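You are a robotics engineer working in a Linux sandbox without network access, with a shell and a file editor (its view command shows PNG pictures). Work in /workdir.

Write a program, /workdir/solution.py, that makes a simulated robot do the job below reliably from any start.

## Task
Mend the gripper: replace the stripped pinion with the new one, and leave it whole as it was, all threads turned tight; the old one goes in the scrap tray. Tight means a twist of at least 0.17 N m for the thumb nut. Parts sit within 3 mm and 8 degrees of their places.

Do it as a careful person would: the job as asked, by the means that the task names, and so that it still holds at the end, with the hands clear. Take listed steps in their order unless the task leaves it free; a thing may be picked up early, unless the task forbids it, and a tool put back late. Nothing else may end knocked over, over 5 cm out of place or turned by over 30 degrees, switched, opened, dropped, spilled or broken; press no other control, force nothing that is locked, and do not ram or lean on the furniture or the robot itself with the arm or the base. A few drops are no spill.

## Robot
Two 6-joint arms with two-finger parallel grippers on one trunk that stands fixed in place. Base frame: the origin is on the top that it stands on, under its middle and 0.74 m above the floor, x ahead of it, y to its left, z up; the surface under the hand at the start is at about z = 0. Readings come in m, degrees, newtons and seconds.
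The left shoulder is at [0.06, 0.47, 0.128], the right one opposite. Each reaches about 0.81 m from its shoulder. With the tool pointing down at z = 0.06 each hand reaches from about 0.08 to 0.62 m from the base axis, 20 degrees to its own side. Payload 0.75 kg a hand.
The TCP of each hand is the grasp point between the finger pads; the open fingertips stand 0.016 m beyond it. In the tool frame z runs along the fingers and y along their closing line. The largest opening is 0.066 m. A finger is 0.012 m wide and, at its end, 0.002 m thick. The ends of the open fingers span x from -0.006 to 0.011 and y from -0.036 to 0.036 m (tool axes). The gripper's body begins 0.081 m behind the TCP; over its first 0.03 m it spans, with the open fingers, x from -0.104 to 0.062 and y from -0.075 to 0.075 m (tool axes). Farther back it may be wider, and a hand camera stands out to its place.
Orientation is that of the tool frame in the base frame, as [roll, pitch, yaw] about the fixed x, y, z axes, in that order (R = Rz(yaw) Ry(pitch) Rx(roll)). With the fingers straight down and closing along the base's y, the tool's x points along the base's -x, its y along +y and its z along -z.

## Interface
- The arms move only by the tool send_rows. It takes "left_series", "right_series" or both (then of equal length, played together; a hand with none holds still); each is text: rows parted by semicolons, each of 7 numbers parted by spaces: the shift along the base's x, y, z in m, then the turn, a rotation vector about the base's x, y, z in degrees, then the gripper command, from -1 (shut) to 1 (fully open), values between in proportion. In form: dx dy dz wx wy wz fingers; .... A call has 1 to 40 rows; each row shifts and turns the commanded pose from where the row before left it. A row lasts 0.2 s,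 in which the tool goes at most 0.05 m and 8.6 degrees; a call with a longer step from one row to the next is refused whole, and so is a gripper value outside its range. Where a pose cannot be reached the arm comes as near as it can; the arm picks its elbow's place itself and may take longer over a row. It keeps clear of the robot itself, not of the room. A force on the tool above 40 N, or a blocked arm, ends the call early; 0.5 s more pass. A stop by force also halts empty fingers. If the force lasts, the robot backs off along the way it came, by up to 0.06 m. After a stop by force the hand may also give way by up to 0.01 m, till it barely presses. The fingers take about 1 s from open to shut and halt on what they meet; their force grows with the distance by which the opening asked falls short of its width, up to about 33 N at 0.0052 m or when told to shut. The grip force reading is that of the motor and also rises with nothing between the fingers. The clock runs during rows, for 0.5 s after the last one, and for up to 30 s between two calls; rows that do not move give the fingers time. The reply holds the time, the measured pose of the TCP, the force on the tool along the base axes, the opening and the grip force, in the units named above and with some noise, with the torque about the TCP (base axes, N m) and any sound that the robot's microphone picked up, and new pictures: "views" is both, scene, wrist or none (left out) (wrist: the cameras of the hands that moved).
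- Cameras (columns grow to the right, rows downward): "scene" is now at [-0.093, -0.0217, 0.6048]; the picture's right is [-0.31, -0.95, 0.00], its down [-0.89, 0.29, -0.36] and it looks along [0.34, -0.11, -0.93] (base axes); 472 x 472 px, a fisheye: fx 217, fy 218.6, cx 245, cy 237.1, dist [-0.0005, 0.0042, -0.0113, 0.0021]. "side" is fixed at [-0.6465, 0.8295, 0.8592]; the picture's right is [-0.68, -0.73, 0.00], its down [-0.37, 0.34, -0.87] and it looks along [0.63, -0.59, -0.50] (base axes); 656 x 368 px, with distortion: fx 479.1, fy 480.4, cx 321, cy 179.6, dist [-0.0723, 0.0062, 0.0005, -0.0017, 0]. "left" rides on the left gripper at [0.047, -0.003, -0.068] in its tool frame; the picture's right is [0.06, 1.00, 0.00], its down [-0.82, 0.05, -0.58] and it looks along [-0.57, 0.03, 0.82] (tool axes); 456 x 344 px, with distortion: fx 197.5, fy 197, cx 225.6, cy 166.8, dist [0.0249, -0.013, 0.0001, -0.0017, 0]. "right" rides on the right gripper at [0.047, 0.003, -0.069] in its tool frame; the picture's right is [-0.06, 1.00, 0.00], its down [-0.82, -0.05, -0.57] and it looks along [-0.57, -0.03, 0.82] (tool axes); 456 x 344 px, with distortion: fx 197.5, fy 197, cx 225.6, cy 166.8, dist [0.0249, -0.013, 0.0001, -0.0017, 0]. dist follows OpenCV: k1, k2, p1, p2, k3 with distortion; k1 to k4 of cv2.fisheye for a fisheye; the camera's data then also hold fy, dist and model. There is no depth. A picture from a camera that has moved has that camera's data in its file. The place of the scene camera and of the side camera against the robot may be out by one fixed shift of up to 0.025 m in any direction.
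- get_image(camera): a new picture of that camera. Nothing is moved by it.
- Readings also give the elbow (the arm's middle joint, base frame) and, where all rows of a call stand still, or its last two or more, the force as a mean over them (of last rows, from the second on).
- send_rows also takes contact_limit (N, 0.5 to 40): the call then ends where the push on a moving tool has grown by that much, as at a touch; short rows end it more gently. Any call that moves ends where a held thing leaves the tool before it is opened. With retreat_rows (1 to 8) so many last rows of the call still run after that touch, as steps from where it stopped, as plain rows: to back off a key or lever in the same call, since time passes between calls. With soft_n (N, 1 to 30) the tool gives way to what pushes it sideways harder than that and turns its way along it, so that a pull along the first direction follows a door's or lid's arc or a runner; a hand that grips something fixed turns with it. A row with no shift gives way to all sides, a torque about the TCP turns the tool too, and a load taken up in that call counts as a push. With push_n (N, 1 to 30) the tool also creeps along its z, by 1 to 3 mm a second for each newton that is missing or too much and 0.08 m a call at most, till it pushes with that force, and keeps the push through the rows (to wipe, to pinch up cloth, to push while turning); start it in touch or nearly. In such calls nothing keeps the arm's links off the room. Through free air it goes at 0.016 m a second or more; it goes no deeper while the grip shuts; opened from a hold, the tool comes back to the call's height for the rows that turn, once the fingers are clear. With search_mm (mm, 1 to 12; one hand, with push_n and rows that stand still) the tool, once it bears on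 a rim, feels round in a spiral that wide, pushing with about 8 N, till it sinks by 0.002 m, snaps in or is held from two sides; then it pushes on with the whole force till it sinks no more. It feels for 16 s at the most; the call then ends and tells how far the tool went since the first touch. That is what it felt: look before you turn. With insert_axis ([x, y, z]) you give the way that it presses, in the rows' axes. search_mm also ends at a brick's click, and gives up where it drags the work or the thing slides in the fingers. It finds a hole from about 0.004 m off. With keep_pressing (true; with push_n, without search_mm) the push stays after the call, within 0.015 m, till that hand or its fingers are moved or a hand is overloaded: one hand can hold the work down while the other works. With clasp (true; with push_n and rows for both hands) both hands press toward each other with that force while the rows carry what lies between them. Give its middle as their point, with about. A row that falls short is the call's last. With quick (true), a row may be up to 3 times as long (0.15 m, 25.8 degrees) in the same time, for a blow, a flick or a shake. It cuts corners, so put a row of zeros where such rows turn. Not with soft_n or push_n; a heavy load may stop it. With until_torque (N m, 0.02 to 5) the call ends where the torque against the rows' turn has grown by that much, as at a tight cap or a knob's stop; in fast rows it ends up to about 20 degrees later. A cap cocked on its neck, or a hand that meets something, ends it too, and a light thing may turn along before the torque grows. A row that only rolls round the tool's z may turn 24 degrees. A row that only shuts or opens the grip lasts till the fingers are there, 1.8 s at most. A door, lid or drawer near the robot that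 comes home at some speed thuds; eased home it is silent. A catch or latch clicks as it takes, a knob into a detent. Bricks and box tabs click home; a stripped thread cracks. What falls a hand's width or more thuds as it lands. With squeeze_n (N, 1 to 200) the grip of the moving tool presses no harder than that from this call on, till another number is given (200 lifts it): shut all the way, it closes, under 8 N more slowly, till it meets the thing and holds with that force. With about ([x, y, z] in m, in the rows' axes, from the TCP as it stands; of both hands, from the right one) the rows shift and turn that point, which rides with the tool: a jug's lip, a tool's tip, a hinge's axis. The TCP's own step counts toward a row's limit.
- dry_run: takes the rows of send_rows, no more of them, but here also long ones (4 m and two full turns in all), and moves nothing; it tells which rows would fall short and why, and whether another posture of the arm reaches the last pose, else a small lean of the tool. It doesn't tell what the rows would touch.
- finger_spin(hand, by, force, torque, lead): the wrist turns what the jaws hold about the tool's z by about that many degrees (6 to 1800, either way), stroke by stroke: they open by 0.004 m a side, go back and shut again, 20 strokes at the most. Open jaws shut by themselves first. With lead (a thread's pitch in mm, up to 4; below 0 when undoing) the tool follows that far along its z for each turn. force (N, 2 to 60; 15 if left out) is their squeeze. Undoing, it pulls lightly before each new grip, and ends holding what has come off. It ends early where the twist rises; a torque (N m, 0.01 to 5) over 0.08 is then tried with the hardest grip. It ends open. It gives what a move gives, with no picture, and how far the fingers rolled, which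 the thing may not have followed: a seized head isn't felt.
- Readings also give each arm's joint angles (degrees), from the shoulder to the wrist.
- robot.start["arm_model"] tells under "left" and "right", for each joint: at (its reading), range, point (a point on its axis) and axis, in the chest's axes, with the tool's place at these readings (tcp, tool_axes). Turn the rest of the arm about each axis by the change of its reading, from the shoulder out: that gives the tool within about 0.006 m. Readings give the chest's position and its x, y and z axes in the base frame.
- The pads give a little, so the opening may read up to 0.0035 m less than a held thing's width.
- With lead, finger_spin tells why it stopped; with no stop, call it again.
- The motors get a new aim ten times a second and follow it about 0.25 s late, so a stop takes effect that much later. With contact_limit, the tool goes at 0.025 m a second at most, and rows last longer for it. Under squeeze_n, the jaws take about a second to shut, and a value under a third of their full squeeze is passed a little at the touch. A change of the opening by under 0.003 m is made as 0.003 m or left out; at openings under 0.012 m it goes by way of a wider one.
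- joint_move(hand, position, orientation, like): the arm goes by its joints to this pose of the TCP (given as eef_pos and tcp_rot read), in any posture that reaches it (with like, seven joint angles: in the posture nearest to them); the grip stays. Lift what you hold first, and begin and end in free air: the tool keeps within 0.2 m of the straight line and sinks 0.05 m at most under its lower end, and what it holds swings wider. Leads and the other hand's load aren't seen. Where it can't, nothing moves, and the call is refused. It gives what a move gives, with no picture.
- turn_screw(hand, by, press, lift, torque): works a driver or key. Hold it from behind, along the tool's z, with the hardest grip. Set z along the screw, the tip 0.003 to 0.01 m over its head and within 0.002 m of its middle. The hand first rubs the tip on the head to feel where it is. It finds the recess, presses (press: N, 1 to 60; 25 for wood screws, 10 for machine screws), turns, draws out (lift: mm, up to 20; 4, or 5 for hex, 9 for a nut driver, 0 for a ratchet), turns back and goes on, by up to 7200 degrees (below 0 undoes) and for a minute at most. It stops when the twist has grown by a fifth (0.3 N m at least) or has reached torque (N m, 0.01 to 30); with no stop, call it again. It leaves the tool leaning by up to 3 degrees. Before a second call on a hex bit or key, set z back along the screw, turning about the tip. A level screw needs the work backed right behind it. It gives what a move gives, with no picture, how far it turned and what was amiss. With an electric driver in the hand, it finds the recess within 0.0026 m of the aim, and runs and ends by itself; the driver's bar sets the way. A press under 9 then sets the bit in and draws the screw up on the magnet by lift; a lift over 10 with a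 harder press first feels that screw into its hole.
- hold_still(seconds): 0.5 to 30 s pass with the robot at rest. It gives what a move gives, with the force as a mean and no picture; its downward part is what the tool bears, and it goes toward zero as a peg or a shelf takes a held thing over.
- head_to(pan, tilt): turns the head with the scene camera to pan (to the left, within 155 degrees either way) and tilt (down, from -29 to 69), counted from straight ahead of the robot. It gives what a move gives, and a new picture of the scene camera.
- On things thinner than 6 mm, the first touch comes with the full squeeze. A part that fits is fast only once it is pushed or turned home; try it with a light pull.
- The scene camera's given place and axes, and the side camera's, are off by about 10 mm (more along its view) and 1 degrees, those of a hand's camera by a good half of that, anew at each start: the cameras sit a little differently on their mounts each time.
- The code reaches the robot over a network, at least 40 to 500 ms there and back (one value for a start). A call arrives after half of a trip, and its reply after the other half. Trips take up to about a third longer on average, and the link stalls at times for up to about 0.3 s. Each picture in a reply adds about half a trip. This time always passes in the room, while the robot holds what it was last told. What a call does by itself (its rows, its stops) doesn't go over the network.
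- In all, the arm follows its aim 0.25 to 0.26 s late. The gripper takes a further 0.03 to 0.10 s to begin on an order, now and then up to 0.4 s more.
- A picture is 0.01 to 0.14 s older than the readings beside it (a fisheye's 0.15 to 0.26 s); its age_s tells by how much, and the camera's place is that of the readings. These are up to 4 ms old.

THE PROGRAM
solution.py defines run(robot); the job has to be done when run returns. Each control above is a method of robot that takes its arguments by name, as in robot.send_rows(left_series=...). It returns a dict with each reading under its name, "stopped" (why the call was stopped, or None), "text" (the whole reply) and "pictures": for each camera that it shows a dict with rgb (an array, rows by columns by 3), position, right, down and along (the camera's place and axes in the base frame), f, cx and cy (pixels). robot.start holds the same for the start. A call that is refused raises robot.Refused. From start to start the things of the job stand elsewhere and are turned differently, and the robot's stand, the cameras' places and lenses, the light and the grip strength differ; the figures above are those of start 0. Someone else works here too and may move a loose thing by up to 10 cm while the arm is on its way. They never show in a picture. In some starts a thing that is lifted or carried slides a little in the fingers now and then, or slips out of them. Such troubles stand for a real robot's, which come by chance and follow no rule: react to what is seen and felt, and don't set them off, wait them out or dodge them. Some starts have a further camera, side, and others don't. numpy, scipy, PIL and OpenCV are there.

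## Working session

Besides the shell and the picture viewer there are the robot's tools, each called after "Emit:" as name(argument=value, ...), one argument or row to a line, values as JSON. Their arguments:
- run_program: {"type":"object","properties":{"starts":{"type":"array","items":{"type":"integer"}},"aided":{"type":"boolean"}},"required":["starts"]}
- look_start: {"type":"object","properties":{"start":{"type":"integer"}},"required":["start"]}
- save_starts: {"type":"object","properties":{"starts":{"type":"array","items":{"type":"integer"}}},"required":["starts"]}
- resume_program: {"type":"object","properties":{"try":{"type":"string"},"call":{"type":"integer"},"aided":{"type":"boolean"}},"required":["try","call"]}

Start 0 reads:
t: 0.0
left_eef_pos: [0.3969, 0.4697, 0.3062]
left_tcp_rot: [179.9, -0.7, 179.8]
left_wrist_force: [-0.3, -1.2, 0.3]
left_wrist_torque: [-0.05, 0.03, -0.04]
left_finger_gap: 0.066
left_grip_force: 0.0
left_joint angles: [0.1, -2.0, 0.0, 77.3, -0.1, 105.4, -0.1]
left_elbow: [0.1088, 0.47, 0.43]
right_eef_pos: [0.3131, -0.2776, 0.3105]
right_tcp_rot: [-179.7, -0.1, 180.0]
right_wrist_force: [1.2, 0.3, -0.6]
right_wrist_torque: [-0.02, 0.02, -0.01]
right_finger_gap: 0.066
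right_grip_force: 0.1
right_joint angles: [37.3, -5.8, 0.0, 80.8, -0.1, 105.3, 37.2]
right_elbow: [0.083, -0.4522, 0.4329]
chest position: [0.0002, 0.0001, 0.128]
chest axes: [[1.0, 0.0004, 0.0], [-0.0004, 1.0, 0.0], [0.0, 0.0, 1.0]]
head pan, tilt: [-17.9, 68.8]
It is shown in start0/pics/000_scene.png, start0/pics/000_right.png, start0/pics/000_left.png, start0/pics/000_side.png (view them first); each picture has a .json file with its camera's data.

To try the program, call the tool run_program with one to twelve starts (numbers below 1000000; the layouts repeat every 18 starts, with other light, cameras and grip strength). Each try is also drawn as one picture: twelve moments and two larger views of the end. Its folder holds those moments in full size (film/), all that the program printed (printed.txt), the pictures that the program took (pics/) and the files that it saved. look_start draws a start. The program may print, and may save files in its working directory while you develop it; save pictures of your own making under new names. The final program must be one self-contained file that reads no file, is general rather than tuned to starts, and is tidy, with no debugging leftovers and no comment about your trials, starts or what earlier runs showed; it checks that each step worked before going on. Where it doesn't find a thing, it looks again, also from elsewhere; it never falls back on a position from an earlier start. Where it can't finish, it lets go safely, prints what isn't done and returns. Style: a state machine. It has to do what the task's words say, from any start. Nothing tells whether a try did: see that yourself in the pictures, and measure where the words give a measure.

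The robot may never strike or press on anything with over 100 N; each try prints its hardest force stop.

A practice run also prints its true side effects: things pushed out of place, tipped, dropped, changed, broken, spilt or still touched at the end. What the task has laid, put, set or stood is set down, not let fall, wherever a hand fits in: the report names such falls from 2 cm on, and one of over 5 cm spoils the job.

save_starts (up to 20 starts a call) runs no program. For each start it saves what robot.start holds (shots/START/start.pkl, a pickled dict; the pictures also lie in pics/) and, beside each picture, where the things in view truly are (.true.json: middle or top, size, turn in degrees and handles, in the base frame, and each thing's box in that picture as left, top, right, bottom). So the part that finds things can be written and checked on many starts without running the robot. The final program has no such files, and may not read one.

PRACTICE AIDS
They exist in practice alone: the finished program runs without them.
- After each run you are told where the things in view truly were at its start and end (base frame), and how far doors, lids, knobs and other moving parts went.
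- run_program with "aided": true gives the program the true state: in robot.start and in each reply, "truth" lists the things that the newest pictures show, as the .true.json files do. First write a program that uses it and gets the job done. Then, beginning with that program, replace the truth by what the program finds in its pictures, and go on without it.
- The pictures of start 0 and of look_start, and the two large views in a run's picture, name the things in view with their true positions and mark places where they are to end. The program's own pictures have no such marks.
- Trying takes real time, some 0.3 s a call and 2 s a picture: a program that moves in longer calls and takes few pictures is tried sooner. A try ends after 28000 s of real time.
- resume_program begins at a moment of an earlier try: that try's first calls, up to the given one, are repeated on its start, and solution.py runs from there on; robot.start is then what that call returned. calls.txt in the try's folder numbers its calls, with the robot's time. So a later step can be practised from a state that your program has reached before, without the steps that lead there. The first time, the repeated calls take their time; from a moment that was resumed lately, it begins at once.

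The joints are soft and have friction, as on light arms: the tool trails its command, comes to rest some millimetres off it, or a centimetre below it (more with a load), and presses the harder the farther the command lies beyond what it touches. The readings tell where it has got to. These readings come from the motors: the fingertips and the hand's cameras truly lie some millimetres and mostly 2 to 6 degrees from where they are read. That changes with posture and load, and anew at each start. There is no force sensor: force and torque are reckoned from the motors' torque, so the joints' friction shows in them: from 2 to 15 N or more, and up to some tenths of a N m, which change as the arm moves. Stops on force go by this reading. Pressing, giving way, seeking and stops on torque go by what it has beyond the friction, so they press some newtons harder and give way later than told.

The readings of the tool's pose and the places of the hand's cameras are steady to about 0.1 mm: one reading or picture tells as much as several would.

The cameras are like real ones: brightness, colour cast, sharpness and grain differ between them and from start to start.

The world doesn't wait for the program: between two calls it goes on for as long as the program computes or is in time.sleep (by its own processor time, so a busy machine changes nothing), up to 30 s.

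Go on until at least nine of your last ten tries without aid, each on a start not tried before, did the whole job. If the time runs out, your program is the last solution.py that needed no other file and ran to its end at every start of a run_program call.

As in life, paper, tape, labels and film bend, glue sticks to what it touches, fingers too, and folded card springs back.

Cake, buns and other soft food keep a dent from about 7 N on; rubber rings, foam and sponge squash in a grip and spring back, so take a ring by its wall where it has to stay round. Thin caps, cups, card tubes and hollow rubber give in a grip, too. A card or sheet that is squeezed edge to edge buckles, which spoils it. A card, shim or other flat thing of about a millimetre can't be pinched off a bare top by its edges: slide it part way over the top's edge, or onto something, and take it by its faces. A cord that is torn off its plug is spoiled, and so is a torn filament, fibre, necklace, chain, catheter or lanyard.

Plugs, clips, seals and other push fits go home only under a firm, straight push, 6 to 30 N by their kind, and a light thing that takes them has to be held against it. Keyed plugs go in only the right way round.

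```bash
cd /workdir; ls -laR . | head -50; for f in start0/pics/*.json; do echo $f; cat $f; echo; done; nproc; free -g; python3 -V; pip list 2>/dev/null
```

```text
.:
total 16
drwxr-xr-x  4 agent agent 4096 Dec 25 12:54 .
drwxr-xr-x 22 root  root  4096 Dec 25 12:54 ..
drwxr-xr-x  2 agent agent 4096 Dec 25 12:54 pics
drwxr-xr-x  3 agent agent 4096 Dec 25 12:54 start0

./pics:
total 8
drwxr-xr-x 2 agent agent 4096 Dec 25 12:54 .
drwxr-xr-x 4 agent agent 4096 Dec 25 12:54 ..

./start0:
total 12
drwxr-xr-x 3 agent agent 4096 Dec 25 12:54 .
drwxr-xr-x 4 agent agent 4096 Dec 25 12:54 ..
drwxr-xr-x 2 agent agent 4096 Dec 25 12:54 pics

./start0/pics:
total 1008
drwxr-xr-x 2 agent agent   4096 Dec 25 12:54 .
drwxr-xr-x 3 agent agent   4096 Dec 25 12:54 ..
-rw-r--r-- 1 agent agent    275 Jan  1  1970 000_left.json
-rw-r--r-- 1 agent agent 154398 Jan  1  1970 000_left.png
-rw-r--r-- 1 agent agent    279 Jan  1  1970 000_right.json
-rw-r--r-- 1 agent agent 188409 Jan  1  1970 000_right.png
-rw-r--r-- 1 agent agent    276 Jan  1  1970 000_scene.json
-rw-r--r-- 1 agent agent 279705 Jan  1  1970 000_scene.png
-rw-r--r-- 1 agent agent    278 Jan  1  1970 000_side.json
-rw-r--r-- 1 agent agent 380415 Jan  1  1970 000_side.png
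start0/pics/000_left.json
{"position": [0.3512, 0.4684, 0.3763], "right": [-0.0574, 0.9984, 0.0023], "down": [0.8236, 0.0461, 0.5652], "along": [0.5642, 0.0344, -0.825], "f": 197.5, "cx": 225.6, "cy": 166.8, "fy": 197.0, "dist": [0.0249, -0.013, 0.0001, -0.0017, 0], "model": "radial", "age_s": 0.035}
start0/pics/000_right.json
{"position": [0.2677, -0.2748, 0.3797], "right": [0.0582, 0.9983, -0.0053], "down": [0.8183, -0.0448, 0.5729], "along": [0.5717, -0.0376, -0.8196], "f": 197.5, "cx": 225.6, "cy": 166.8, "fy": 197.0, "dist": [0.0249, -0.013, 0.0001, -0.0017, 0], "model": "radial", "age_s": 0.018}
start0/pics/000_scene.json
{"position": [-0.093, -0.0217, 0.6048], "right": [-0.3077, -0.9515, 0.0], "down": [-0.8868, 0.2868, -0.3624], "along": [0.3448, -0.1115, -0.932], "f": 217.0, "cx": 245.0, "cy": 237.1, "fy": 218.6, "dist": [-0.0005, 0.0042, -0.0113, 0.0021], "model": "fisheye", "age_s": 0.196}
start0/pics/000_side.json
{"position": [-0.6465, 0.8295, 0.8592], "right": [-0.6795, -0.7337, 0.0], "down": [-0.3678, 0.3406, -0.8653], "along": [0.6349, -0.588, -0.5013], "f": 479.1, "cx": 321.0, "cy": 179.6, "fy": 480.4, "dist": [-0.0723, 0.0062, 0.0005, -0.0017, 0], "model": "radial", "age_s": 0.045}
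2
               total        used        free      shared  buff/cache   available
Mem:               3           0           3           0           0           3
Swap:              0           0           0
Python 3.13.15
```

View /workdir/start0/pics/000_scene.png

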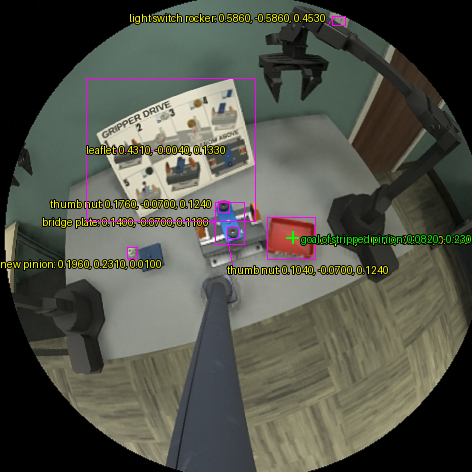

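View /workdir/start0/pics/000_right.png

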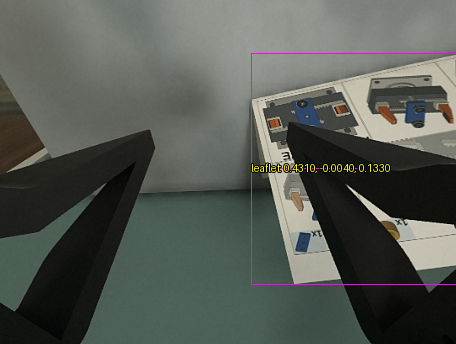

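View /workdir/start0/pics/000_left.png

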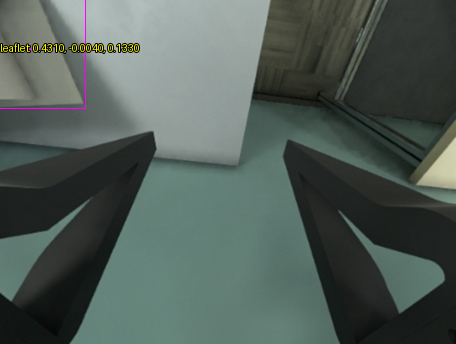

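View /workdir/start0/pics/000_side.png

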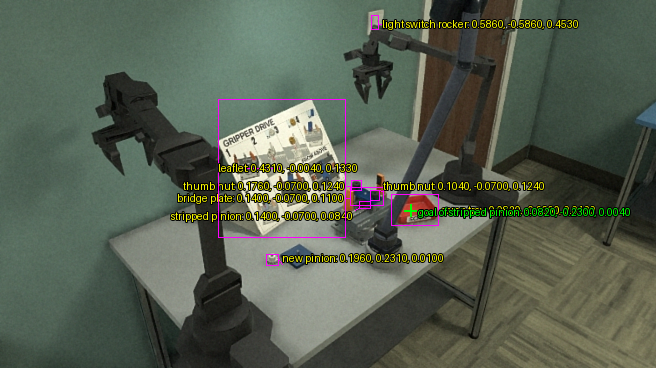

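Emit:
save_starts(
  starts=[0,1,2,3,4,5,6,7,8,9,10,11,12,13,14,15,16,17],
)

```text
shots/0: start.pkl, pics/000_scene.true.json, pics/000_right.true.json, pics/000_left.true.json, pics/000_side.true.json
shots/1: start.pkl, pics/000_scene.true.json, pics/000_right.true.json, pics/000_left.true.json, pics/000_side.true.json
shots/2: start.pkl, pics/000_scene.true.json, pics/000_right.true.json, pics/000_left.true.json, pics/000_side.true.json
shots/3: start.pkl, pics/000_scene.true.json, pics/000_right.true.json, pics/000_left.true.json, pics/000_side.true.json
shots/4: start.pkl, pics/000_scene.true.json, pics/000_right.true.json, pics/000_left.true.json, pics/000_side.true.json
shots/5: start.pkl, pics/000_scene.true.json, pics/000_right.true.json, pics/000_left.true.json, pics/000_side.true.json
shots/6: start.pkl, pics/000_scene.true.json, pics/000_right.true.json, pics/000_left.true.json, pics/000_side.true.json
shots/7: start.pkl, pics/000_scene.true.json, pics/000_right.true.json, pics/000_left.true.json, pics/000_side.true.json
shots/8: start.pkl, pics/000_scene.true.json, pics/000_right.true.json, pics/000_left.true.json, pics/000_side.true.json
shots/9: start.pkl, pics/000_scene.true.json, pics/000_right.true.json, pics/000_left.true.json, pics/000_side.true.json
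shots/10: start.pkl, pics/000_scene.true.json, pics/000_right.true.json, pics/000_left.true.json, pics/000_side.true.json
shots/11: start.pkl, pics/000_scene.true.json, pics/000_right.true.json, pics/000_left.true.json, pics/000_side.true.json
shots/12: start.pkl, pics/000_scene.true.json, pics/000_right.true.json, pics/000_left.true.json, pics/000_side.true.json
shots/13: start.pkl, pics/000_scene.true.json, pics/000_right.true.json, pics/000_left.true.json, pics/000_side.true.json
shots/14: start.pkl, pics/000_scene.true.json, pics/000_right.true.json, pics/000_left.true.json, pics/000_side.true.json
shots/15: start.pkl, pics/000_scene.true.json, pics/000_right.true.json, pics/000_left.true.json, pics/000_side.true.json
shots/16: start.pkl, pics/000_scene.true.json, pics/000_right.true.json, pics/000_left.true.json, pics/000_side.true.json
shots/17: start.pkl, pics/000_scene.true.json, pics/000_right.true.json, pics/000_left.true.json, pics/000_side.true.json
```

```bash
cd /workdir; ls -R shots/0 shots/1; cat shots/0/pics/000_scene.true.json; echo; cat shots/0/pics/000_side.true.json; python3 -c "
import pickle, numpy as np
s=pickle.load(open('shots/0/start.pkl','rb'))
for k,v in s.items():
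    if k=='pictures':
        for c,p in v.items(): print(c,{a:(b if a!='rgb' else b.shape) for a,b in p.items()})
    else: print(k,':',v)
"; python3 -c "
import cv2, scipy, numpy, PIL; print(cv2.__version__, scipy.__version__, numpy.__version__, PIL.__version__)"; python3 -c "import matplotlib"; which gcc g++ cc
```

```text
shots/0:
pics
start.pkl

shots/0/pics:
000_left.json
000_left.png
000_left.true.json
000_right.json
000_right.png
000_right.true.json
000_scene.json
000_scene.png
000_scene.true.json
000_side.json
000_side.png
000_side.true.json

shots/1:
pics
start.pkl

shots/1/pics:
000_left.json
000_left.png
000_left.true.json
000_right.json
000_right.png
000_right.true.json
000_scene.json
000_scene.png
000_scene.true.json
000_side.json
000_side.png
000_side.true.json
{"time_s": 0.0, "things": [{"name": "new pinion", "centre": [0.196, 0.231, 0.01], "size": [0.031, 0.032, 0.02], "yaw": -20.0, "tilt": 0, "foot_top_z": [0.0, 0.02], "box": [127, 247, 137, 258]}, {"name": "bridge plate", "centre": [0.14, -0.07, 0.11], "size": [0.04, 0.098, 0.008], "yaw": -90.0, "tilt": 0, "foot_top_z": [0.106, 0.114], "box": [215, 202, 244, 244]}, {"name": "thumb nut", "centre": [0.104, -0.07, 0.124], "size": [0.025, 0.024, 0.02], "yaw": -90.0, "tilt": 0, "foot_top_z": [0.114, 0.134], "box": [227, 227, 238, 238]}, {"name": "thumb nut", "centre": [0.176, -0.07, 0.124], "size": [0.025, 0.024, 0.02], "yaw": -90.0, "tilt": 0, "foot_top_z": [0.114, 0.134], "box": [218, 201, 229, 212]}, {"name": "stripped pinion", "centre": [0.14, -0.07, 0.084], "size": [0.031, 0.032, 0.02], "yaw": -90.0, "tilt": 0, "foot_top_z": [0.074, 0.094]}, {"name": "scrap tray", "top": [0.082, -0.23, 0.004], "size": [0.124, 0.094], "yaw": -118.0}, {"name": "leaflet", "centre": [0.431, -0.004, 0.133], "size": [0.42,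 0.193, 0.265], "yaw": -80.0, "tilt": 0, "foot_top_z": [0.0, 0.265], "box": [86, 78, 255, 221]}, {"name": "scrap tray", "centre": [0.082, -0.23, 0.016], "size": [0.13, 0.1, 0.032], "yaw": -118.0, "tilt": 0, "foot_top_z": [0.0, 0.032], "box": [267, 217, 315, 259]}, {"name": "light switch rocker", "centre": [0.586, -0.586, 0.453], "handles": [[0.587, -0.586, 0.433]], "moves": "turns", "axis": [0.0, -1.0, 0.0], "pivot": [0.587, -0.586, 0.453], "now": 7.0, "shut_open": [-7.0, 7.0], "box": [332, 16, 345, 25]}]}
{"time_s": 0.0, "things": [{"name": "new pinion", "centre": [0.196, 0.231, 0.01], "size": [0.031, 0.032, 0.02], "yaw": -20.0, "tilt": 0, "foot_top_z": [0.0, 0.02], "box": [266, 254, 278, 265]}, {"name": "bridge plate", "centre": [0.14, -0.07, 0.11], "size": [0.04, 0.098, 0.008], "yaw": -90.0, "tilt": 0, "foot_top_z": [0.106, 0.114], "box": [350, 187, 383, 205]}, {"name": "thumb nut", "centre": [0.104, -0.07, 0.124], "size": [0.025, 0.024, 0.02], "yaw": -90.0, "tilt": 0, "foot_top_z": [0.114, 0.134], "box": [370, 190, 379, 200]}, {"name": "thumb nut", "centre": [0.176, -0.07, 0.124], "size": [0.025, 0.024, 0.02], "yaw": -90.0, "tilt": 0, "foot_top_z": [0.114, 0.134], "box": [351, 180, 361, 190]}, {"name": "stripped pinion", "centre": [0.14, -0.07, 0.084], "size": [0.031, 0.032, 0.02], "yaw": -90.0, "tilt": 0, "foot_top_z": [0.074, 0.094], "box": [359, 201, 370, 208]}, {"name": "scrap tray", "top": [0.082, -0.23, 0.004], "size": [0.124, 0.094], "yaw": -118.0}, {"name": "leaflet", "centre": [0.431, -0.004, 0.133], "size": [0.42, 0.193, 0.265], "yaw": -80.0, "tilt": 0, "foot_top_z": [0.0, 0.265], "box": [218, 99, 345, 237]}, {"name": "scrap tray", "centre": [0.082, -0.23, 0.016], "size": [0.13, 0.1, 0.032], "yaw": -118.0, "tilt": 0, "foot_top_z": [0.0, 0.032], "box": [391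, 194, 438, 225]}, {"name": "light switch rocker", "centre": [0.586, -0.586, 0.453], "handles": [[0.587, -0.586, 0.433]], "moves": "turns", "axis": [0.0, -1.0, 0.0], "pivot": [0.587, -0.586, 0.453], "now": 7.0, "shut_open": [-7.0, 7.0], "box": [371, 15, 378, 29]}]}stopped : None
text : t: 0.0
left_eef_pos: [0.3969, 0.4697, 0.3062]
left_tcp_rot: [179.9, -0.7, 179.8]
left_wrist_force: [-0.3, -1.2, 0.3]
left_wrist_torque: [-0.05, 0.03, -0.04]
left_finger_gap: 0.066
left_grip_force: 0.0
left_joint angles: [0.1, -2.0, 0.0, 77.3, -0.1, 105.4, -0.1]
left_elbow: [0.1088, 0.47, 0.43]
right_eef_pos: [0.3131, -0.2776, 0.3105]
right_tcp_rot: [-179.7, -0.1, 180.0]
right_wrist_force: [1.2, 0.3, -0.6]
right_wrist_torque: [-0.02, 0.02, -0.01]
right_finger_gap: 0.066
right_grip_force: 0.1
right_joint angles: [37.3, -5.8, 0.0, 80.8, -0.1, 105.3, 37.2]
right_elbow: [0.083, -0.4522, 0.4329]
chest position: [0.0002, 0.0001, 0.128]
chest axes: [[1.0, 0.0004, 0.0], [-0.0004, 1.0, 0.0], [0.0, 0.0, 1.0]]
head pan, tilt: [-17.9, 68.8]
t : 0.0
left_eef_pos : [0.3969, 0.4697, 0.3062]
left_tcp_rot : [179.9, -0.7, 179.8]
left_wrist_force : [-0.3, -1.2, 0.3]
left_wrist_torque : [-0.05, 0.03, -0.04]
left_finger_gap : 0.066
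left_grip_force : 0.0
left_joint angles : [0.1, -2.0, 0.0, 77.3, -0.1, 105.4, -0.1]
left_elbow : [0.1088, 0.47, 0.43]
right_eef_pos : [0.3131, -0.2776, 0.3105]
right_tcp_rot : [-179.7, -0.1, 180.0]
right_wrist_force : [1.2, 0.3, -0.6]
right_wrist_torque : [-0.02, 0.02, -0.01]
right_finger_gap : 0.066
right_grip_force : 0.1
right_joint angles : [37.3, -5.8, 0.0, 80.8, -0.1, 105.3, 37.2]
right_elbow : [0.083, -0.4522, 0.4329]
chest position : [0.0002, 0.0001, 0.128]
chest axes : [[1.0, 0.0004, 0.0], [-0.0004, 1.0, 0.0], [0.0, 0.0, 1.0]]
head pan, tilt : [-17.9, 68.8]
scene {'position': array([-0.093 , -0.0217,  0.6048]), 'right': array([-0.3077, -0.9515,  0.    ]), 'down': array([-0.8868,  0.2868, -0.3624]), 'along': array([ 0.3448, -0.1115, -0.932 ]), 'f': 217.0, 'cx': 245.0, 'cy': 237.1, 'fy': 218.6, 'dist': array([-0.0005,  0.0042, -0.0113,  0.0021]), 'model': 'fisheye', 'age_s': 0.196, 'rgb': (472, 472, 3)}
right {'position': array([ 0.2677, -0.2748,  0.3797]), 'right': array([ 0.0582,  0.9983, -0.0053]), 'down': array([ 0.8183, -0.0448,  0.5729]), 'along': array([ 0.5717, -0.0376, -0.8196]), 'f': 197.5, 'cx': 225.6, 'cy': 166.8, 'fy': 197.0, 'dist': array([ 0.0249, -0.013 ,  0.0001, -0.0017,  0.    ]), 'model': 'radial', 'age_s': 0.018, 'rgb': (344, 456, 3)}
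left {'position': array([0.3512, 0.4684, 0.3763]), 'right': array([-0.0574,  0.9984,  0.0023]), 'down': array([0.8236, 0.0461, 0.5652]), 'along': array([ 0.5642,  0.0344, -0.825 ]), 'f': 197.5, 'cx': 225.6, 'cy': 166.8, 'fy': 197.0, 'dist': array([ 0.0249, -0.013 ,  0.0001, -0.0017,  0.    ]), 'model': 'radial', 'age_s': 0.035, 'rgb': (344, 456, 3)}
side {'position': array([-0.6465,  0.8295,  0.8592]), 'right': array([-0.6795, -0.7337,  0.    ]), 'down': array([-0.3678,  0.3406, -0.8653]), 'along': array([ 0.6349, -0.588 , -0.5013]), 'f': 479.1, 'cx': 321.0, 'cy': 179.6, 'fy': 480.4, 'dist': array([-0.0723,  0.0062,  0.0005, -0.0017,  0.    ]), 'model': 'radial', 'age_s': 0.045, 'rgb': (368, 656, 3)}
arm_model : {'left': {'at': [0.13, -1.95, 0.0, 77.26, -0.11, 105.41, -0.15], 'range': [[-175.0, 175.0], [-104.0, 70.0], [0.0, 0.0], [2.0, 178.0], [-175.0, 175.0], [-105.0, 126.0], [-175.0, 175.0]], 'point': [[0.06, 0.47, -0.048], [0.06, 0.47, 0.0], [0.06, 0.47, 0.0], [0.1093, 0.4699, 0.3019], [0.3028, 0.4695, 0.3526], [0.3995, 0.4692, 0.378], [0.3982, 0.4694, 0.2732]], 'axis': [[0.0, 0.0, -1.0], [0.0022, 1.0, 0.0], [0.0, 0.0, 0.0], [0.0022, 1.0, 0.0], [-0.9673, 0.0022, -0.2536], [0.0018, 1.0, 0.0018], [0.0125, -0.0018, 0.9999]], 'slides': [False, False, False, False, False, False, False], 'tcp': [0.3971, 0.4696, 0.1783], 'tool_axes': [[-0.9999, 0.0035, 0.0117], [0.0036, 1.0, 0.0018], [-0.0117, 0.0018, -0.9999]]}, 'right': {'at': [37.28, -5.79, 0.0, 80.77, -0.11, 105.32, 37.19], 'range': [[-175.0, 175.0], [-104.0, 70.0], [0.0, 0.0], [2.0, 178.0], [-175.0, 175.0], [-105.0, 126.0], [-175.0, 175.0]], 'point': [[0.06, -0.47, -0.048], [0.06, -0.47, 0.0], [0.06, -0.47, 0.0], [0.0831, -0.4524, 0.3045], [0.2368, -0.3354, 0.3563], [0.3136, -0.2769, 0.3822], [0.3133, -0.2774, 0.2775]],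 'axis': [[0.0, 0.0, 1.0], [-0.6057, 0.7957, 0.0], [0.0, 0.0, 0.0], [-0.6057, 0.7957, 0.0], [0.7685, 0.585, 0.2591], [-0.6053, 0.796, -0.0018], [-0.0031, -0.0046, -1.0]], 'slides': [False, False, False, False, False, False, False], 'tcp': [0.3131, -0.2779, 0.1825], 'tool_axes': [[-1.0, -0.0002, 0.0023], [-0.0002, 1.0, -0.0046], [-0.0023, -0.0046, -1.0]]}}
4.12.0 1.16.1 2.3.5 12.3.0Traceback (most recent call last):
  File "<string>", line 1, in <module>
    import matplotlib
ModuleNotFoundError: No module named 'matplotlib'
which: no gcc in (/usr/local/sbin:/usr/local/bin:/usr/sbin:/usr/bin:/sbin:/bin)
which: no g++ in (/usr/local/sbin:/usr/local/bin:/usr/sbin:/usr/bin:/sbin:/bin)
which: no cc in (/usr/local/sbin:/usr/local/bin:/usr/sbin:/usr/bin:/sbin:/bin)
```

```bash
cd /workdir; python3 -c "
import pickle, json, numpy as np, cv2
ims=[]
for i in range(18):
    s=pickle.load(open(f'shots/{i}/start.pkl','rb'))
    print(i, list(s['pictures']), 'L',s['left_eef_pos'],'R',s['right_eef_pos'], s['head pan, tilt'], s['chest position'], s['arm_model']['left']['point'][1], s['pictures']['scene']['position'], s['pictures']['scene']['rgb'].shape, s['pictures']['left']['rgb'].shape,s['pictures']['left']['f'])
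    T={}
    for c in s['pictures']:
        for t in json.load(open(f'shots/{i}/pics/000_{c}.true.json'))['things']:
            T[(t['name'],tuple(t.get('centre',[])))]=t
    for k,t in T.items():
        if 'centre' in t: print('    ',t['name'],t['centre'],t.get('size'),t.get('yaw'))
    ims.append(cv2.resize(s['pictures']['scene']['rgb'],(472,472)))
for j in range(2):
    m=np.vstack([np.hstack(ims[j*9+r*3:j*9+r*3+3]) for r in range(3)])
    cv2.imwrite(f'/tmp/m{j}.png',m[...,::-1])
"
```

```text
0 ['scene', 'right', 'left', 'side'] L [0.3969, 0.4697, 0.3062] R [0.3131, -0.2776, 0.3105] [-17.9, 68.8] [0.0002, 0.0001, 0.128] [0.06, 0.47, 0.0] [-0.093  -0.0217  0.6048] (472, 472, 3) (344, 456, 3) 197.5
     new pinion [0.196, 0.231, 0.01] [0.031, 0.032, 0.02] -20.0
     bridge plate [0.14, -0.07, 0.11] [0.04, 0.098, 0.008] -90.0
     thumb nut [0.104, -0.07, 0.124] [0.025, 0.024, 0.02] -90.0
     thumb nut [0.176, -0.07, 0.124] [0.025, 0.024, 0.02] -90.0
     stripped pinion [0.14, -0.07, 0.084] [0.031, 0.032, 0.02] -90.0
     leaflet [0.431, -0.004, 0.133] [0.42, 0.193, 0.265] -80.0
     scrap tray [0.082, -0.23, 0.016] [0.13, 0.1, 0.032] -118.0
     light switch rocker [0.586, -0.586, 0.453] None None
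1 ['scene', 'right', 'left', 'side'] L [0.2633, 0.1228, 0.3206] R [0.3258, -0.1395, 0.2845] [6.2, 57.1] [0.0, -0.0, 0.1281] [0.06, 0.47, 0.0] [-0.0689  0.0099  0.6214] (472, 472, 3) (344, 456, 3) 197.5
     new pinion [0.26, 0.109, 0.01] [0.031, 0.032, 0.02] -78.0
     bridge plate [0.14, 0.03, 0.11] [0.04, 0.098, 0.008] -90.0
     thumb nut [0.104, 0.03, 0.124] [0.025, 0.024, 0.02] -90.0
     thumb nut [0.176, 0.03, 0.124] [0.025, 0.024, 0.02] -90.0
     leaflet [0.44, 0.159, 0.133] [0.42, 0.193, 0.265] -102.0
     scrap tray [0.153, -0.272, 0.016] [0.13, 0.1, 0.032] -56.0
     peg stand [0.16, 0.27, 0.012] [0.07, 0.07, 0.024] -90.0
2 ['scene', 'right', 'left', 'side'] L [0.2869, 0.048, 0.2833] R [0.3106, -0.1698, 0.2842] [-22.7, 57.5] [-0.0001, -0.0, 0.1279] [0.06, 0.47, 0.0] [-0.076  -0.0352  0.6208] (472, 472, 3) (344, 456, 3) 197.5
     new pinion [0.291, 0.056, 0.017] [0.031, 0.032, 0.02] 42.0
     bridge plate [0.19, -0.02, 0.11] [0.04, 0.098, 0.008] -90.0
     thumb nut [0.154, -0.02, 0.124] [0.025, 0.024, 0.02] -90.0
     thumb nut [0.226, -0.02, 0.124] [0.025, 0.024, 0.02] -90.0
     stripped pinion [0.19, -0.02, 0.084] [0.031, 0.032, 0.02] -90.0
     leaflet [0.49, 0.022, 0.133] [0.42, 0.193, 0.265] -98.0
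     peg stand [0.274, 0.108, 0.012] [0.07, 0.07, 0.024] -106.0
     scrap tray [0.103, -0.177, 0.016] [0.13, 0.1, 0.032] -121.0
3 ['scene', 'right', 'left', 'side'] L [0.2843, 0.0594, 0.2833] R [0.3216, -0.2678, 0.2853] [-27.4, 43.2] [-0.0001, 0.0, 0.128] [0.06, 0.47, 0.0] [-0.0606 -0.0516  0.6461] (472, 472, 3) (344, 456, 3) 197.5
     new pinion [0.286, 0.071, 0.01] [0.031, 0.032, 0.02] 100.0
     bridge plate [0.19, -0.02, 0.11] [0.04, 0.098, 0.008] -90.0
     thumb nut [0.154, -0.02, 0.124] [0.025, 0.024, 0.02] -90.0
     thumb nut [0.226, -0.02, 0.124] [0.025, 0.024, 0.02] -90.0
     stripped pinion [0.19, -0.02, 0.084] [0.031, 0.032, 0.02] -90.0
     scrap tray [0.3, -0.323, 0.016] [0.13, 0.1, 0.032] -98.0
     leaflet [0.49, -0.075, 0.133] [0.42, 0.193, 0.265] -94.0
     peg stand [0.21, 0.22, 0.012] [0.07, 0.07, 0.024] -90.0
     light switch rocker [0.636, -0.536, 0.453] None None
4 ['scene', 'right', 'left', 'side'] L [0.3142, 0.1641, 0.2848] R [0.2818, -0.069, 0.2838] [18.4, 59.9] [-0.0, -0.0, 0.1279] [0.06, 0.47, 0.0] [-0.0776  0.0273  0.617 ] (472, 472, 3) (344, 456, 3) 197.5
     new pinion [0.238, 0.217, 0.01] [0.031, 0.032, 0.02] 164.0
     bridge plate [0.14, 0.03, 0.11] [0.04, 0.098, 0.008] -90.0
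     thumb nut [0.104, 0.03, 0.124] [0.025, 0.024, 0.02] -90.0
     thumb nut [0.176, 0.03, 0.124] [0.025, 0.024, 0.02] -90.0
     leaflet [0.392, 0.046, 0.133] [0.42, 0.193, 0.265] -87.0
     scrap tray [0.152, -0.21, 0.016] [0.13, 0.1, 0.032] -116.0
     peg stand [0.16, 0.27, 0.012] [0.07, 0.07, 0.024] -90.0
5 ['scene', 'right', 'left', 'side'] L [0.322, 0.1488, 0.2847] R [0.2715, -0.1027, 0.2843] [22.0, 68.8] [-0.0, 0.0, 0.1279] [0.06, 0.47, 0.0] [-0.0947  0.0265  0.6048] (472, 472, 3) (344, 456, 3) 197.5
     new pinion [0.232, 0.005, 0.01] [0.031, 0.032, 0.02] -78.0
     bridge plate [0.14, 0.03, 0.11] [0.04, 0.098, 0.008] -90.0
     thumb nut [0.104, 0.03, 0.124] [0.025, 0.024, 0.02] -90.0
     thumb nut [0.176, 0.03, 0.124] [0.025, 0.024, 0.02] -90.0
     stripped pinion [0.14, 0.03, 0.084] [0.031, 0.032, 0.02] -90.0
     leaflet [0.382, -0.055, 0.133] [0.42, 0.193, 0.265] -87.0
     scrap tray [0.151, -0.142, 0.016] [0.13, 0.1, 0.032] -80.0
     peg stand [0.16, 0.27, 0.012] [0.07, 0.07, 0.024] -90.0
6 ['scene', 'right', 'left', 'side'] L [0.2709, 0.1049, 0.2838] R [0.269, -0.109, 0.2852] [8.5, 55.2] [0.0001, 0.0001, 0.1282] [0.06, 0.47, 0.0] [-0.0663  0.0141  0.6245] (472, 472, 3) (344, 456, 3) 197.5
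     new pinion [0.279, 0.019, 0.01] [0.031, 0.032, 0.02] -83.0
     bridge plate [0.19, 0.03, 0.11] [0.04, 0.098, 0.008] -90.0
     thumb nut [0.154, 0.03, 0.124] [0.025, 0.024, 0.02] -90.0
     thumb nut [0.226, 0.03, 0.124] [0.025, 0.024, 0.02] -90.0
     stripped pinion [0.19, 0.03, 0.084] [0.031, 0.032, 0.02] -90.0
     scrap tray [0.298, -0.202, 0.016] [0.13, 0.1, 0.032] -104.0
     leaflet [0.513, -0.022, 0.133] [0.42, 0.193, 0.265] -90.0
     peg stand [0.21, 0.27, 0.012] [0.07, 0.07, 0.024] -90.0
7 ['scene', 'right', 'left', 'side'] L [0.2857, 0.2098, 0.285] R [0.3006, -0.4698, 0.3259] [-5.2, 68.8] [0.0, 0.0, 0.1279] [0.06, 0.47, 0.0] [-0.0899 -0.0064  0.6048] (472, 472, 3) (344, 456, 3) 197.5
     new pinion [0.091, 0.22, 0.01] [0.031, 0.032, 0.02] -128.0
     bridge plate [0.14, 0.03, 0.11] [0.04, 0.098, 0.008] -90.0
     thumb nut [0.104, 0.03, 0.124] [0.025, 0.024, 0.02] -90.0
     thumb nut [0.176, 0.03, 0.124] [0.025, 0.024, 0.02] -90.0
     peg stand [0.16, 0.27, 0.012] [0.07, 0.07, 0.024] -90.0
     light switch rocker [0.586, -0.486, 0.453] None None
     second light switch rocker [0.586, -0.513, 0.453] None None
     leaflet [0.419, -0.015, 0.133] [0.42, 0.193, 0.265] -77.0
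8 ['scene', 'right', 'left', 'side'] L [0.2876, 0.2074, 0.2853] R [0.2784, -0.0823, 0.2844] [23.8, 59.4] [0.0, -0.0001, 0.128] [0.06, 0.47, 0.0] [-0.0797  0.0354  0.6178] (472, 472, 3) (344, 456, 3) 197.5
     new pinion [0.209, 0.324, 0.01] [0.031, 0.032, 0.02] 11.0
     bridge plate [0.14, 0.03, 0.11] [0.04, 0.098, 0.008] -90.0
     thumb nut [0.104, 0.03, 0.124] [0.025, 0.024, 0.02] -90.0
     thumb nut [0.176, 0.03, 0.124] [0.025, 0.024, 0.02] -90.0
     stripped pinion [0.14, 0.03, 0.084] [0.031, 0.032, 0.02] -90.0
     leaflet [0.448, 0.095, 0.133] [0.42, 0.193, 0.265] -89.0
     peg stand [0.209, 0.268, 0.012] [0.07, 0.07, 0.024] -75.0
     scrap tray [0.161, -0.261, 0.016] [0.13, 0.1, 0.032] -56.0
9 ['scene', 'right', 'left', 'side'] L [0.2991, 0.1894, 0.2855] R [0.2742, -0.0959, 0.2839] [-31.3, 68.8] [-0.0, -0.0, 0.128] [0.06, 0.47, 0.0] [-0.0998 -0.0366  0.6048] (472, 472, 3) (344, 456, 3) 197.5
     new pinion [0.231, 0.185, 0.016] [0.031, 0.032, 0.02] -162.0
     bridge plate [0.14, 0.03, 0.11] [0.04, 0.098, 0.008] -90.0
     thumb nut [0.104, 0.03, 0.124] [0.025, 0.024, 0.02] -90.0
     thumb nut [0.176, 0.03, 0.124] [0.025, 0.024, 0.02] -90.0
     leaflet [0.404, 0.12, 0.133] [0.42, 0.193, 0.265] -92.0
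     peg stand [0.229, 0.238, 0.012] [0.07, 0.07, 0.024] -114.0
     scrap tray [0.22, -0.175, 0.016] [0.13, 0.1, 0.032] -94.0
10 ['scene', 'right', 'left', 'side'] L [0.2879, 0.0408, 0.2839] R [0.3988, -0.4152, 0.285] [18.9, 68.8] [-0.0001, 0.0, 0.128] [0.06, 0.47, 0.0] [-0.0934  0.0229  0.6048] (472, 472, 3) (344, 456, 3) 197.5
     new pinion [0.139, 0.24, 0.01] [0.031, 0.032, 0.02] -126.0
     bridge plate [0.14, -0.07, 0.11] [0.04, 0.098, 0.008] -90.0
     thumb nut [0.104, -0.07, 0.124] [0.025, 0.024, 0.02] -90.0
     thumb nut [0.176, -0.07, 0.124] [0.025, 0.024, 0.02] -90.0
     leaflet [0.345, 0.036, 0.133] [0.42, 0.193, 0.265] -91.0
     peg stand [0.16, 0.17, 0.012] [0.07, 0.07, 0.024] -90.0
     scrap tray [0.185, -0.271, 0.016] [0.13, 0.1, 0.032] -78.0
11 ['scene', 'right', 'left', 'side'] L [0.3266, 0.1379, 0.2839] R [0.277, -0.0878, 0.2843] [-19.8, 63.6] [0.0001, -0.0001, 0.1282] [0.06, 0.47, 0.0] [-0.0845 -0.0272  0.6116] (472, 472, 3) (344, 456, 3) 197.5
     new pinion [0.106, 0.169, 0.01] [0.031, 0.032, 0.02] -171.0
     bridge plate [0.14, 0.03, 0.11] [0.04, 0.098, 0.008] -90.0
     thumb nut [0.104, 0.03, 0.124] [0.025, 0.024, 0.02] -90.0
     thumb nut [0.176, 0.03, 0.124] [0.025, 0.024, 0.02] -90.0
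     leaflet [0.394, 0.006, 0.133] [0.42, 0.193, 0.265] -80.0
     peg stand [0.16, 0.27, 0.012] [0.07, 0.07, 0.024] -90.0
     scrap tray [0.075, -0.263, 0.016] [0.13, 0.1, 0.032] -59.0
12 ['scene', 'right', 'left', 'side'] L [0.2965, 0.1939, 0.3137] R [0.2753, -0.0911, 0.2834] [15.3, 53.3] [-0.0, -0.0, 0.1279] [0.06, 0.47, 0.0] [-0.0658  0.0258  0.6276] (472, 472, 3) (344, 456, 3) 197.5
     new pinion [0.07, 0.24, 0.01] [0.031, 0.032, 0.02] 91.0
     bridge plate [0.14, 0.03, 0.11] [0.04, 0.098, 0.008] -90.0
     thumb nut [0.104, 0.03, 0.124] [0.025, 0.024, 0.02] -90.0
     thumb nut [0.176, 0.03, 0.124] [0.025, 0.024, 0.02] -90.0
     leaflet [0.377, -0.021, 0.133] [0.42, 0.193, 0.265] -79.0
     peg stand [0.16, 0.27, 0.012] [0.07, 0.07, 0.024] -90.0
     scrap tray [0.076, -0.236, 0.016] [0.13, 0.1, 0.032] -113.0
13 ['scene', 'right', 'left', 'side'] L [0.2731, 0.0983, 0.2841] R [0.293, -0.2, 0.2855] [5.8, 68.8] [-0.0, 0.0001, 0.1279] [0.06, 0.47, 0.0] [-0.0899  0.0071  0.6048] (472, 472, 3) (344, 456, 3) 197.5
     new pinion [0.274, 0.192, 0.01] [0.031, 0.032, 0.02] -156.0
     bridge plate [0.19, -0.02, 0.11] [0.04, 0.098, 0.008] -90.0
     thumb nut [0.154, -0.02, 0.124] [0.025, 0.024, 0.02] -90.0
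     thumb nut [0.226, -0.02, 0.124] [0.025, 0.024, 0.02] -90.0
     stripped pinion [0.19, -0.02, 0.084] [0.031, 0.032, 0.02] -90.0
     peg stand [0.21, 0.22, 0.012] [0.07, 0.07, 0.024] -90.0
     leaflet [0.497, -0.055, 0.133] [0.42, 0.193, 0.265] -81.0
     scrap tray [0.104, -0.241, 0.016] [0.13, 0.1, 0.032] -93.0
14 ['scene', 'right', 'left', 'side'] L [0.3, 0.4701, 0.3261] R [0.3016, -0.2903, 0.3213] [-23.0, 60.4] [-0.0, 0.0002, 0.128] [0.06, 0.47, 0.0] [-0.0808 -0.0337  0.6162] (472, 472, 3) (344, 456, 3) 197.5
     new pinion [0.172, 0.264, 0.01] [0.031, 0.032, 0.02] 22.0
     bridge plate [0.14, -0.07, 0.11] [0.04, 0.098, 0.008] -90.0
     thumb nut [0.104, -0.07, 0.124] [0.025, 0.024, 0.02] -90.0
     thumb nut [0.176, -0.07, 0.124] [0.025, 0.024, 0.02] -90.0
     leaflet [0.339, 0.021, 0.133] [0.42, 0.193, 0.265] -98.0
     scrap tray [0.048, -0.27, 0.016] [0.13, 0.1, 0.032] -86.0
15 ['scene', 'right', 'left', 'side'] L [0.3969, 0.4696, 0.2802] R [0.3325, -0.2536, 0.2858] [17.0, 68.8] [-0.0, 0.0002, 0.128] [0.06, 0.47, 0.0] [-0.0926  0.0205  0.6048] (472, 472, 3) (344, 456, 3) 197.5
     new pinion [0.229, 0.228, 0.01] [0.031, 0.032, 0.02] -108.0
     bridge plate [0.14, -0.07, 0.11] [0.04, 0.098, 0.008] -90.0
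     thumb nut [0.104, -0.07, 0.124] [0.025, 0.024, 0.02] -90.0
     thumb nut [0.176, -0.07, 0.124] [0.025, 0.024, 0.02] -90.0
     leaflet [0.417, -0.05, 0.133] [0.42, 0.193, 0.265] -81.0
     scrap tray [0.04, -0.23, 0.016] [0.13, 0.1, 0.032] -114.0
     light switch rocker [0.586, -0.586, 0.453] None None
16 ['scene', 'right', 'left', 'side'] L [0.2803, 0.075, 0.2843] R [0.3194, -0.1533, 0.2854] [-1.4, 68.8] [-0.0, 0.0, 0.1279] [0.06, 0.47, 0.0] [-0.0896 -0.0018  0.6048] (472, 472, 3) (344, 456, 3) 197.5
     new pinion [0.314, 0.184, 0.01] [0.031, 0.032, 0.02] -168.0
     bridge plate [0.19, -0.02, 0.11] [0.04, 0.098, 0.008] -90.0
     thumb nut [0.154, -0.02, 0.124] [0.025, 0.024, 0.02] -90.0
     thumb nut [0.226, -0.02, 0.124] [0.025, 0.024, 0.02] -90.0
     stripped pinion [0.19, -0.02, 0.084] [0.031, 0.032, 0.02] -90.0
     leaflet [0.409, -0.104, 0.133] [0.42, 0.193, 0.265] -85.0
     peg stand [0.21, 0.22, 0.012] [0.07, 0.07, 0.024] -90.0
     scrap tray [0.175, -0.232, 0.016] [0.13, 0.1, 0.032] -98.0
17 ['scene', 'right', 'left', 'side'] L [0.292, 0.2007, 0.2847] R [0.2752, -0.0914, 0.2843] [10.4, 68.8] [-0.0001, -0.0001, 0.1279] [0.06, 0.47, 0.0] [-0.0907  0.0126  0.6048] (472, 472, 3) (344, 456, 3) 197.5
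     new pinion [0.284, 0.333, 0.01] [0.031, 0.032, 0.02] -128.0
     bridge plate [0.19, 0.03, 0.11] [0.04, 0.098, 0.008] -90.0
     thumb nut [0.154, 0.03, 0.124] [0.025, 0.024, 0.02] -90.0
     thumb nut [0.226, 0.03, 0.124] [0.025, 0.024, 0.02] -90.0
     stripped pinion [0.19, 0.03, 0.084] [0.031, 0.032, 0.02] -90.0
     peg stand [0.21, 0.27, 0.012] [0.07, 0.07, 0.024] -90.0
     leaflet [0.488, 0.039, 0.133] [0.42, 0.193, 0.265] -91.0
     scrap tray [0.182, -0.272, 0.016] [0.13, 0.1, 0.032] -103.0
```

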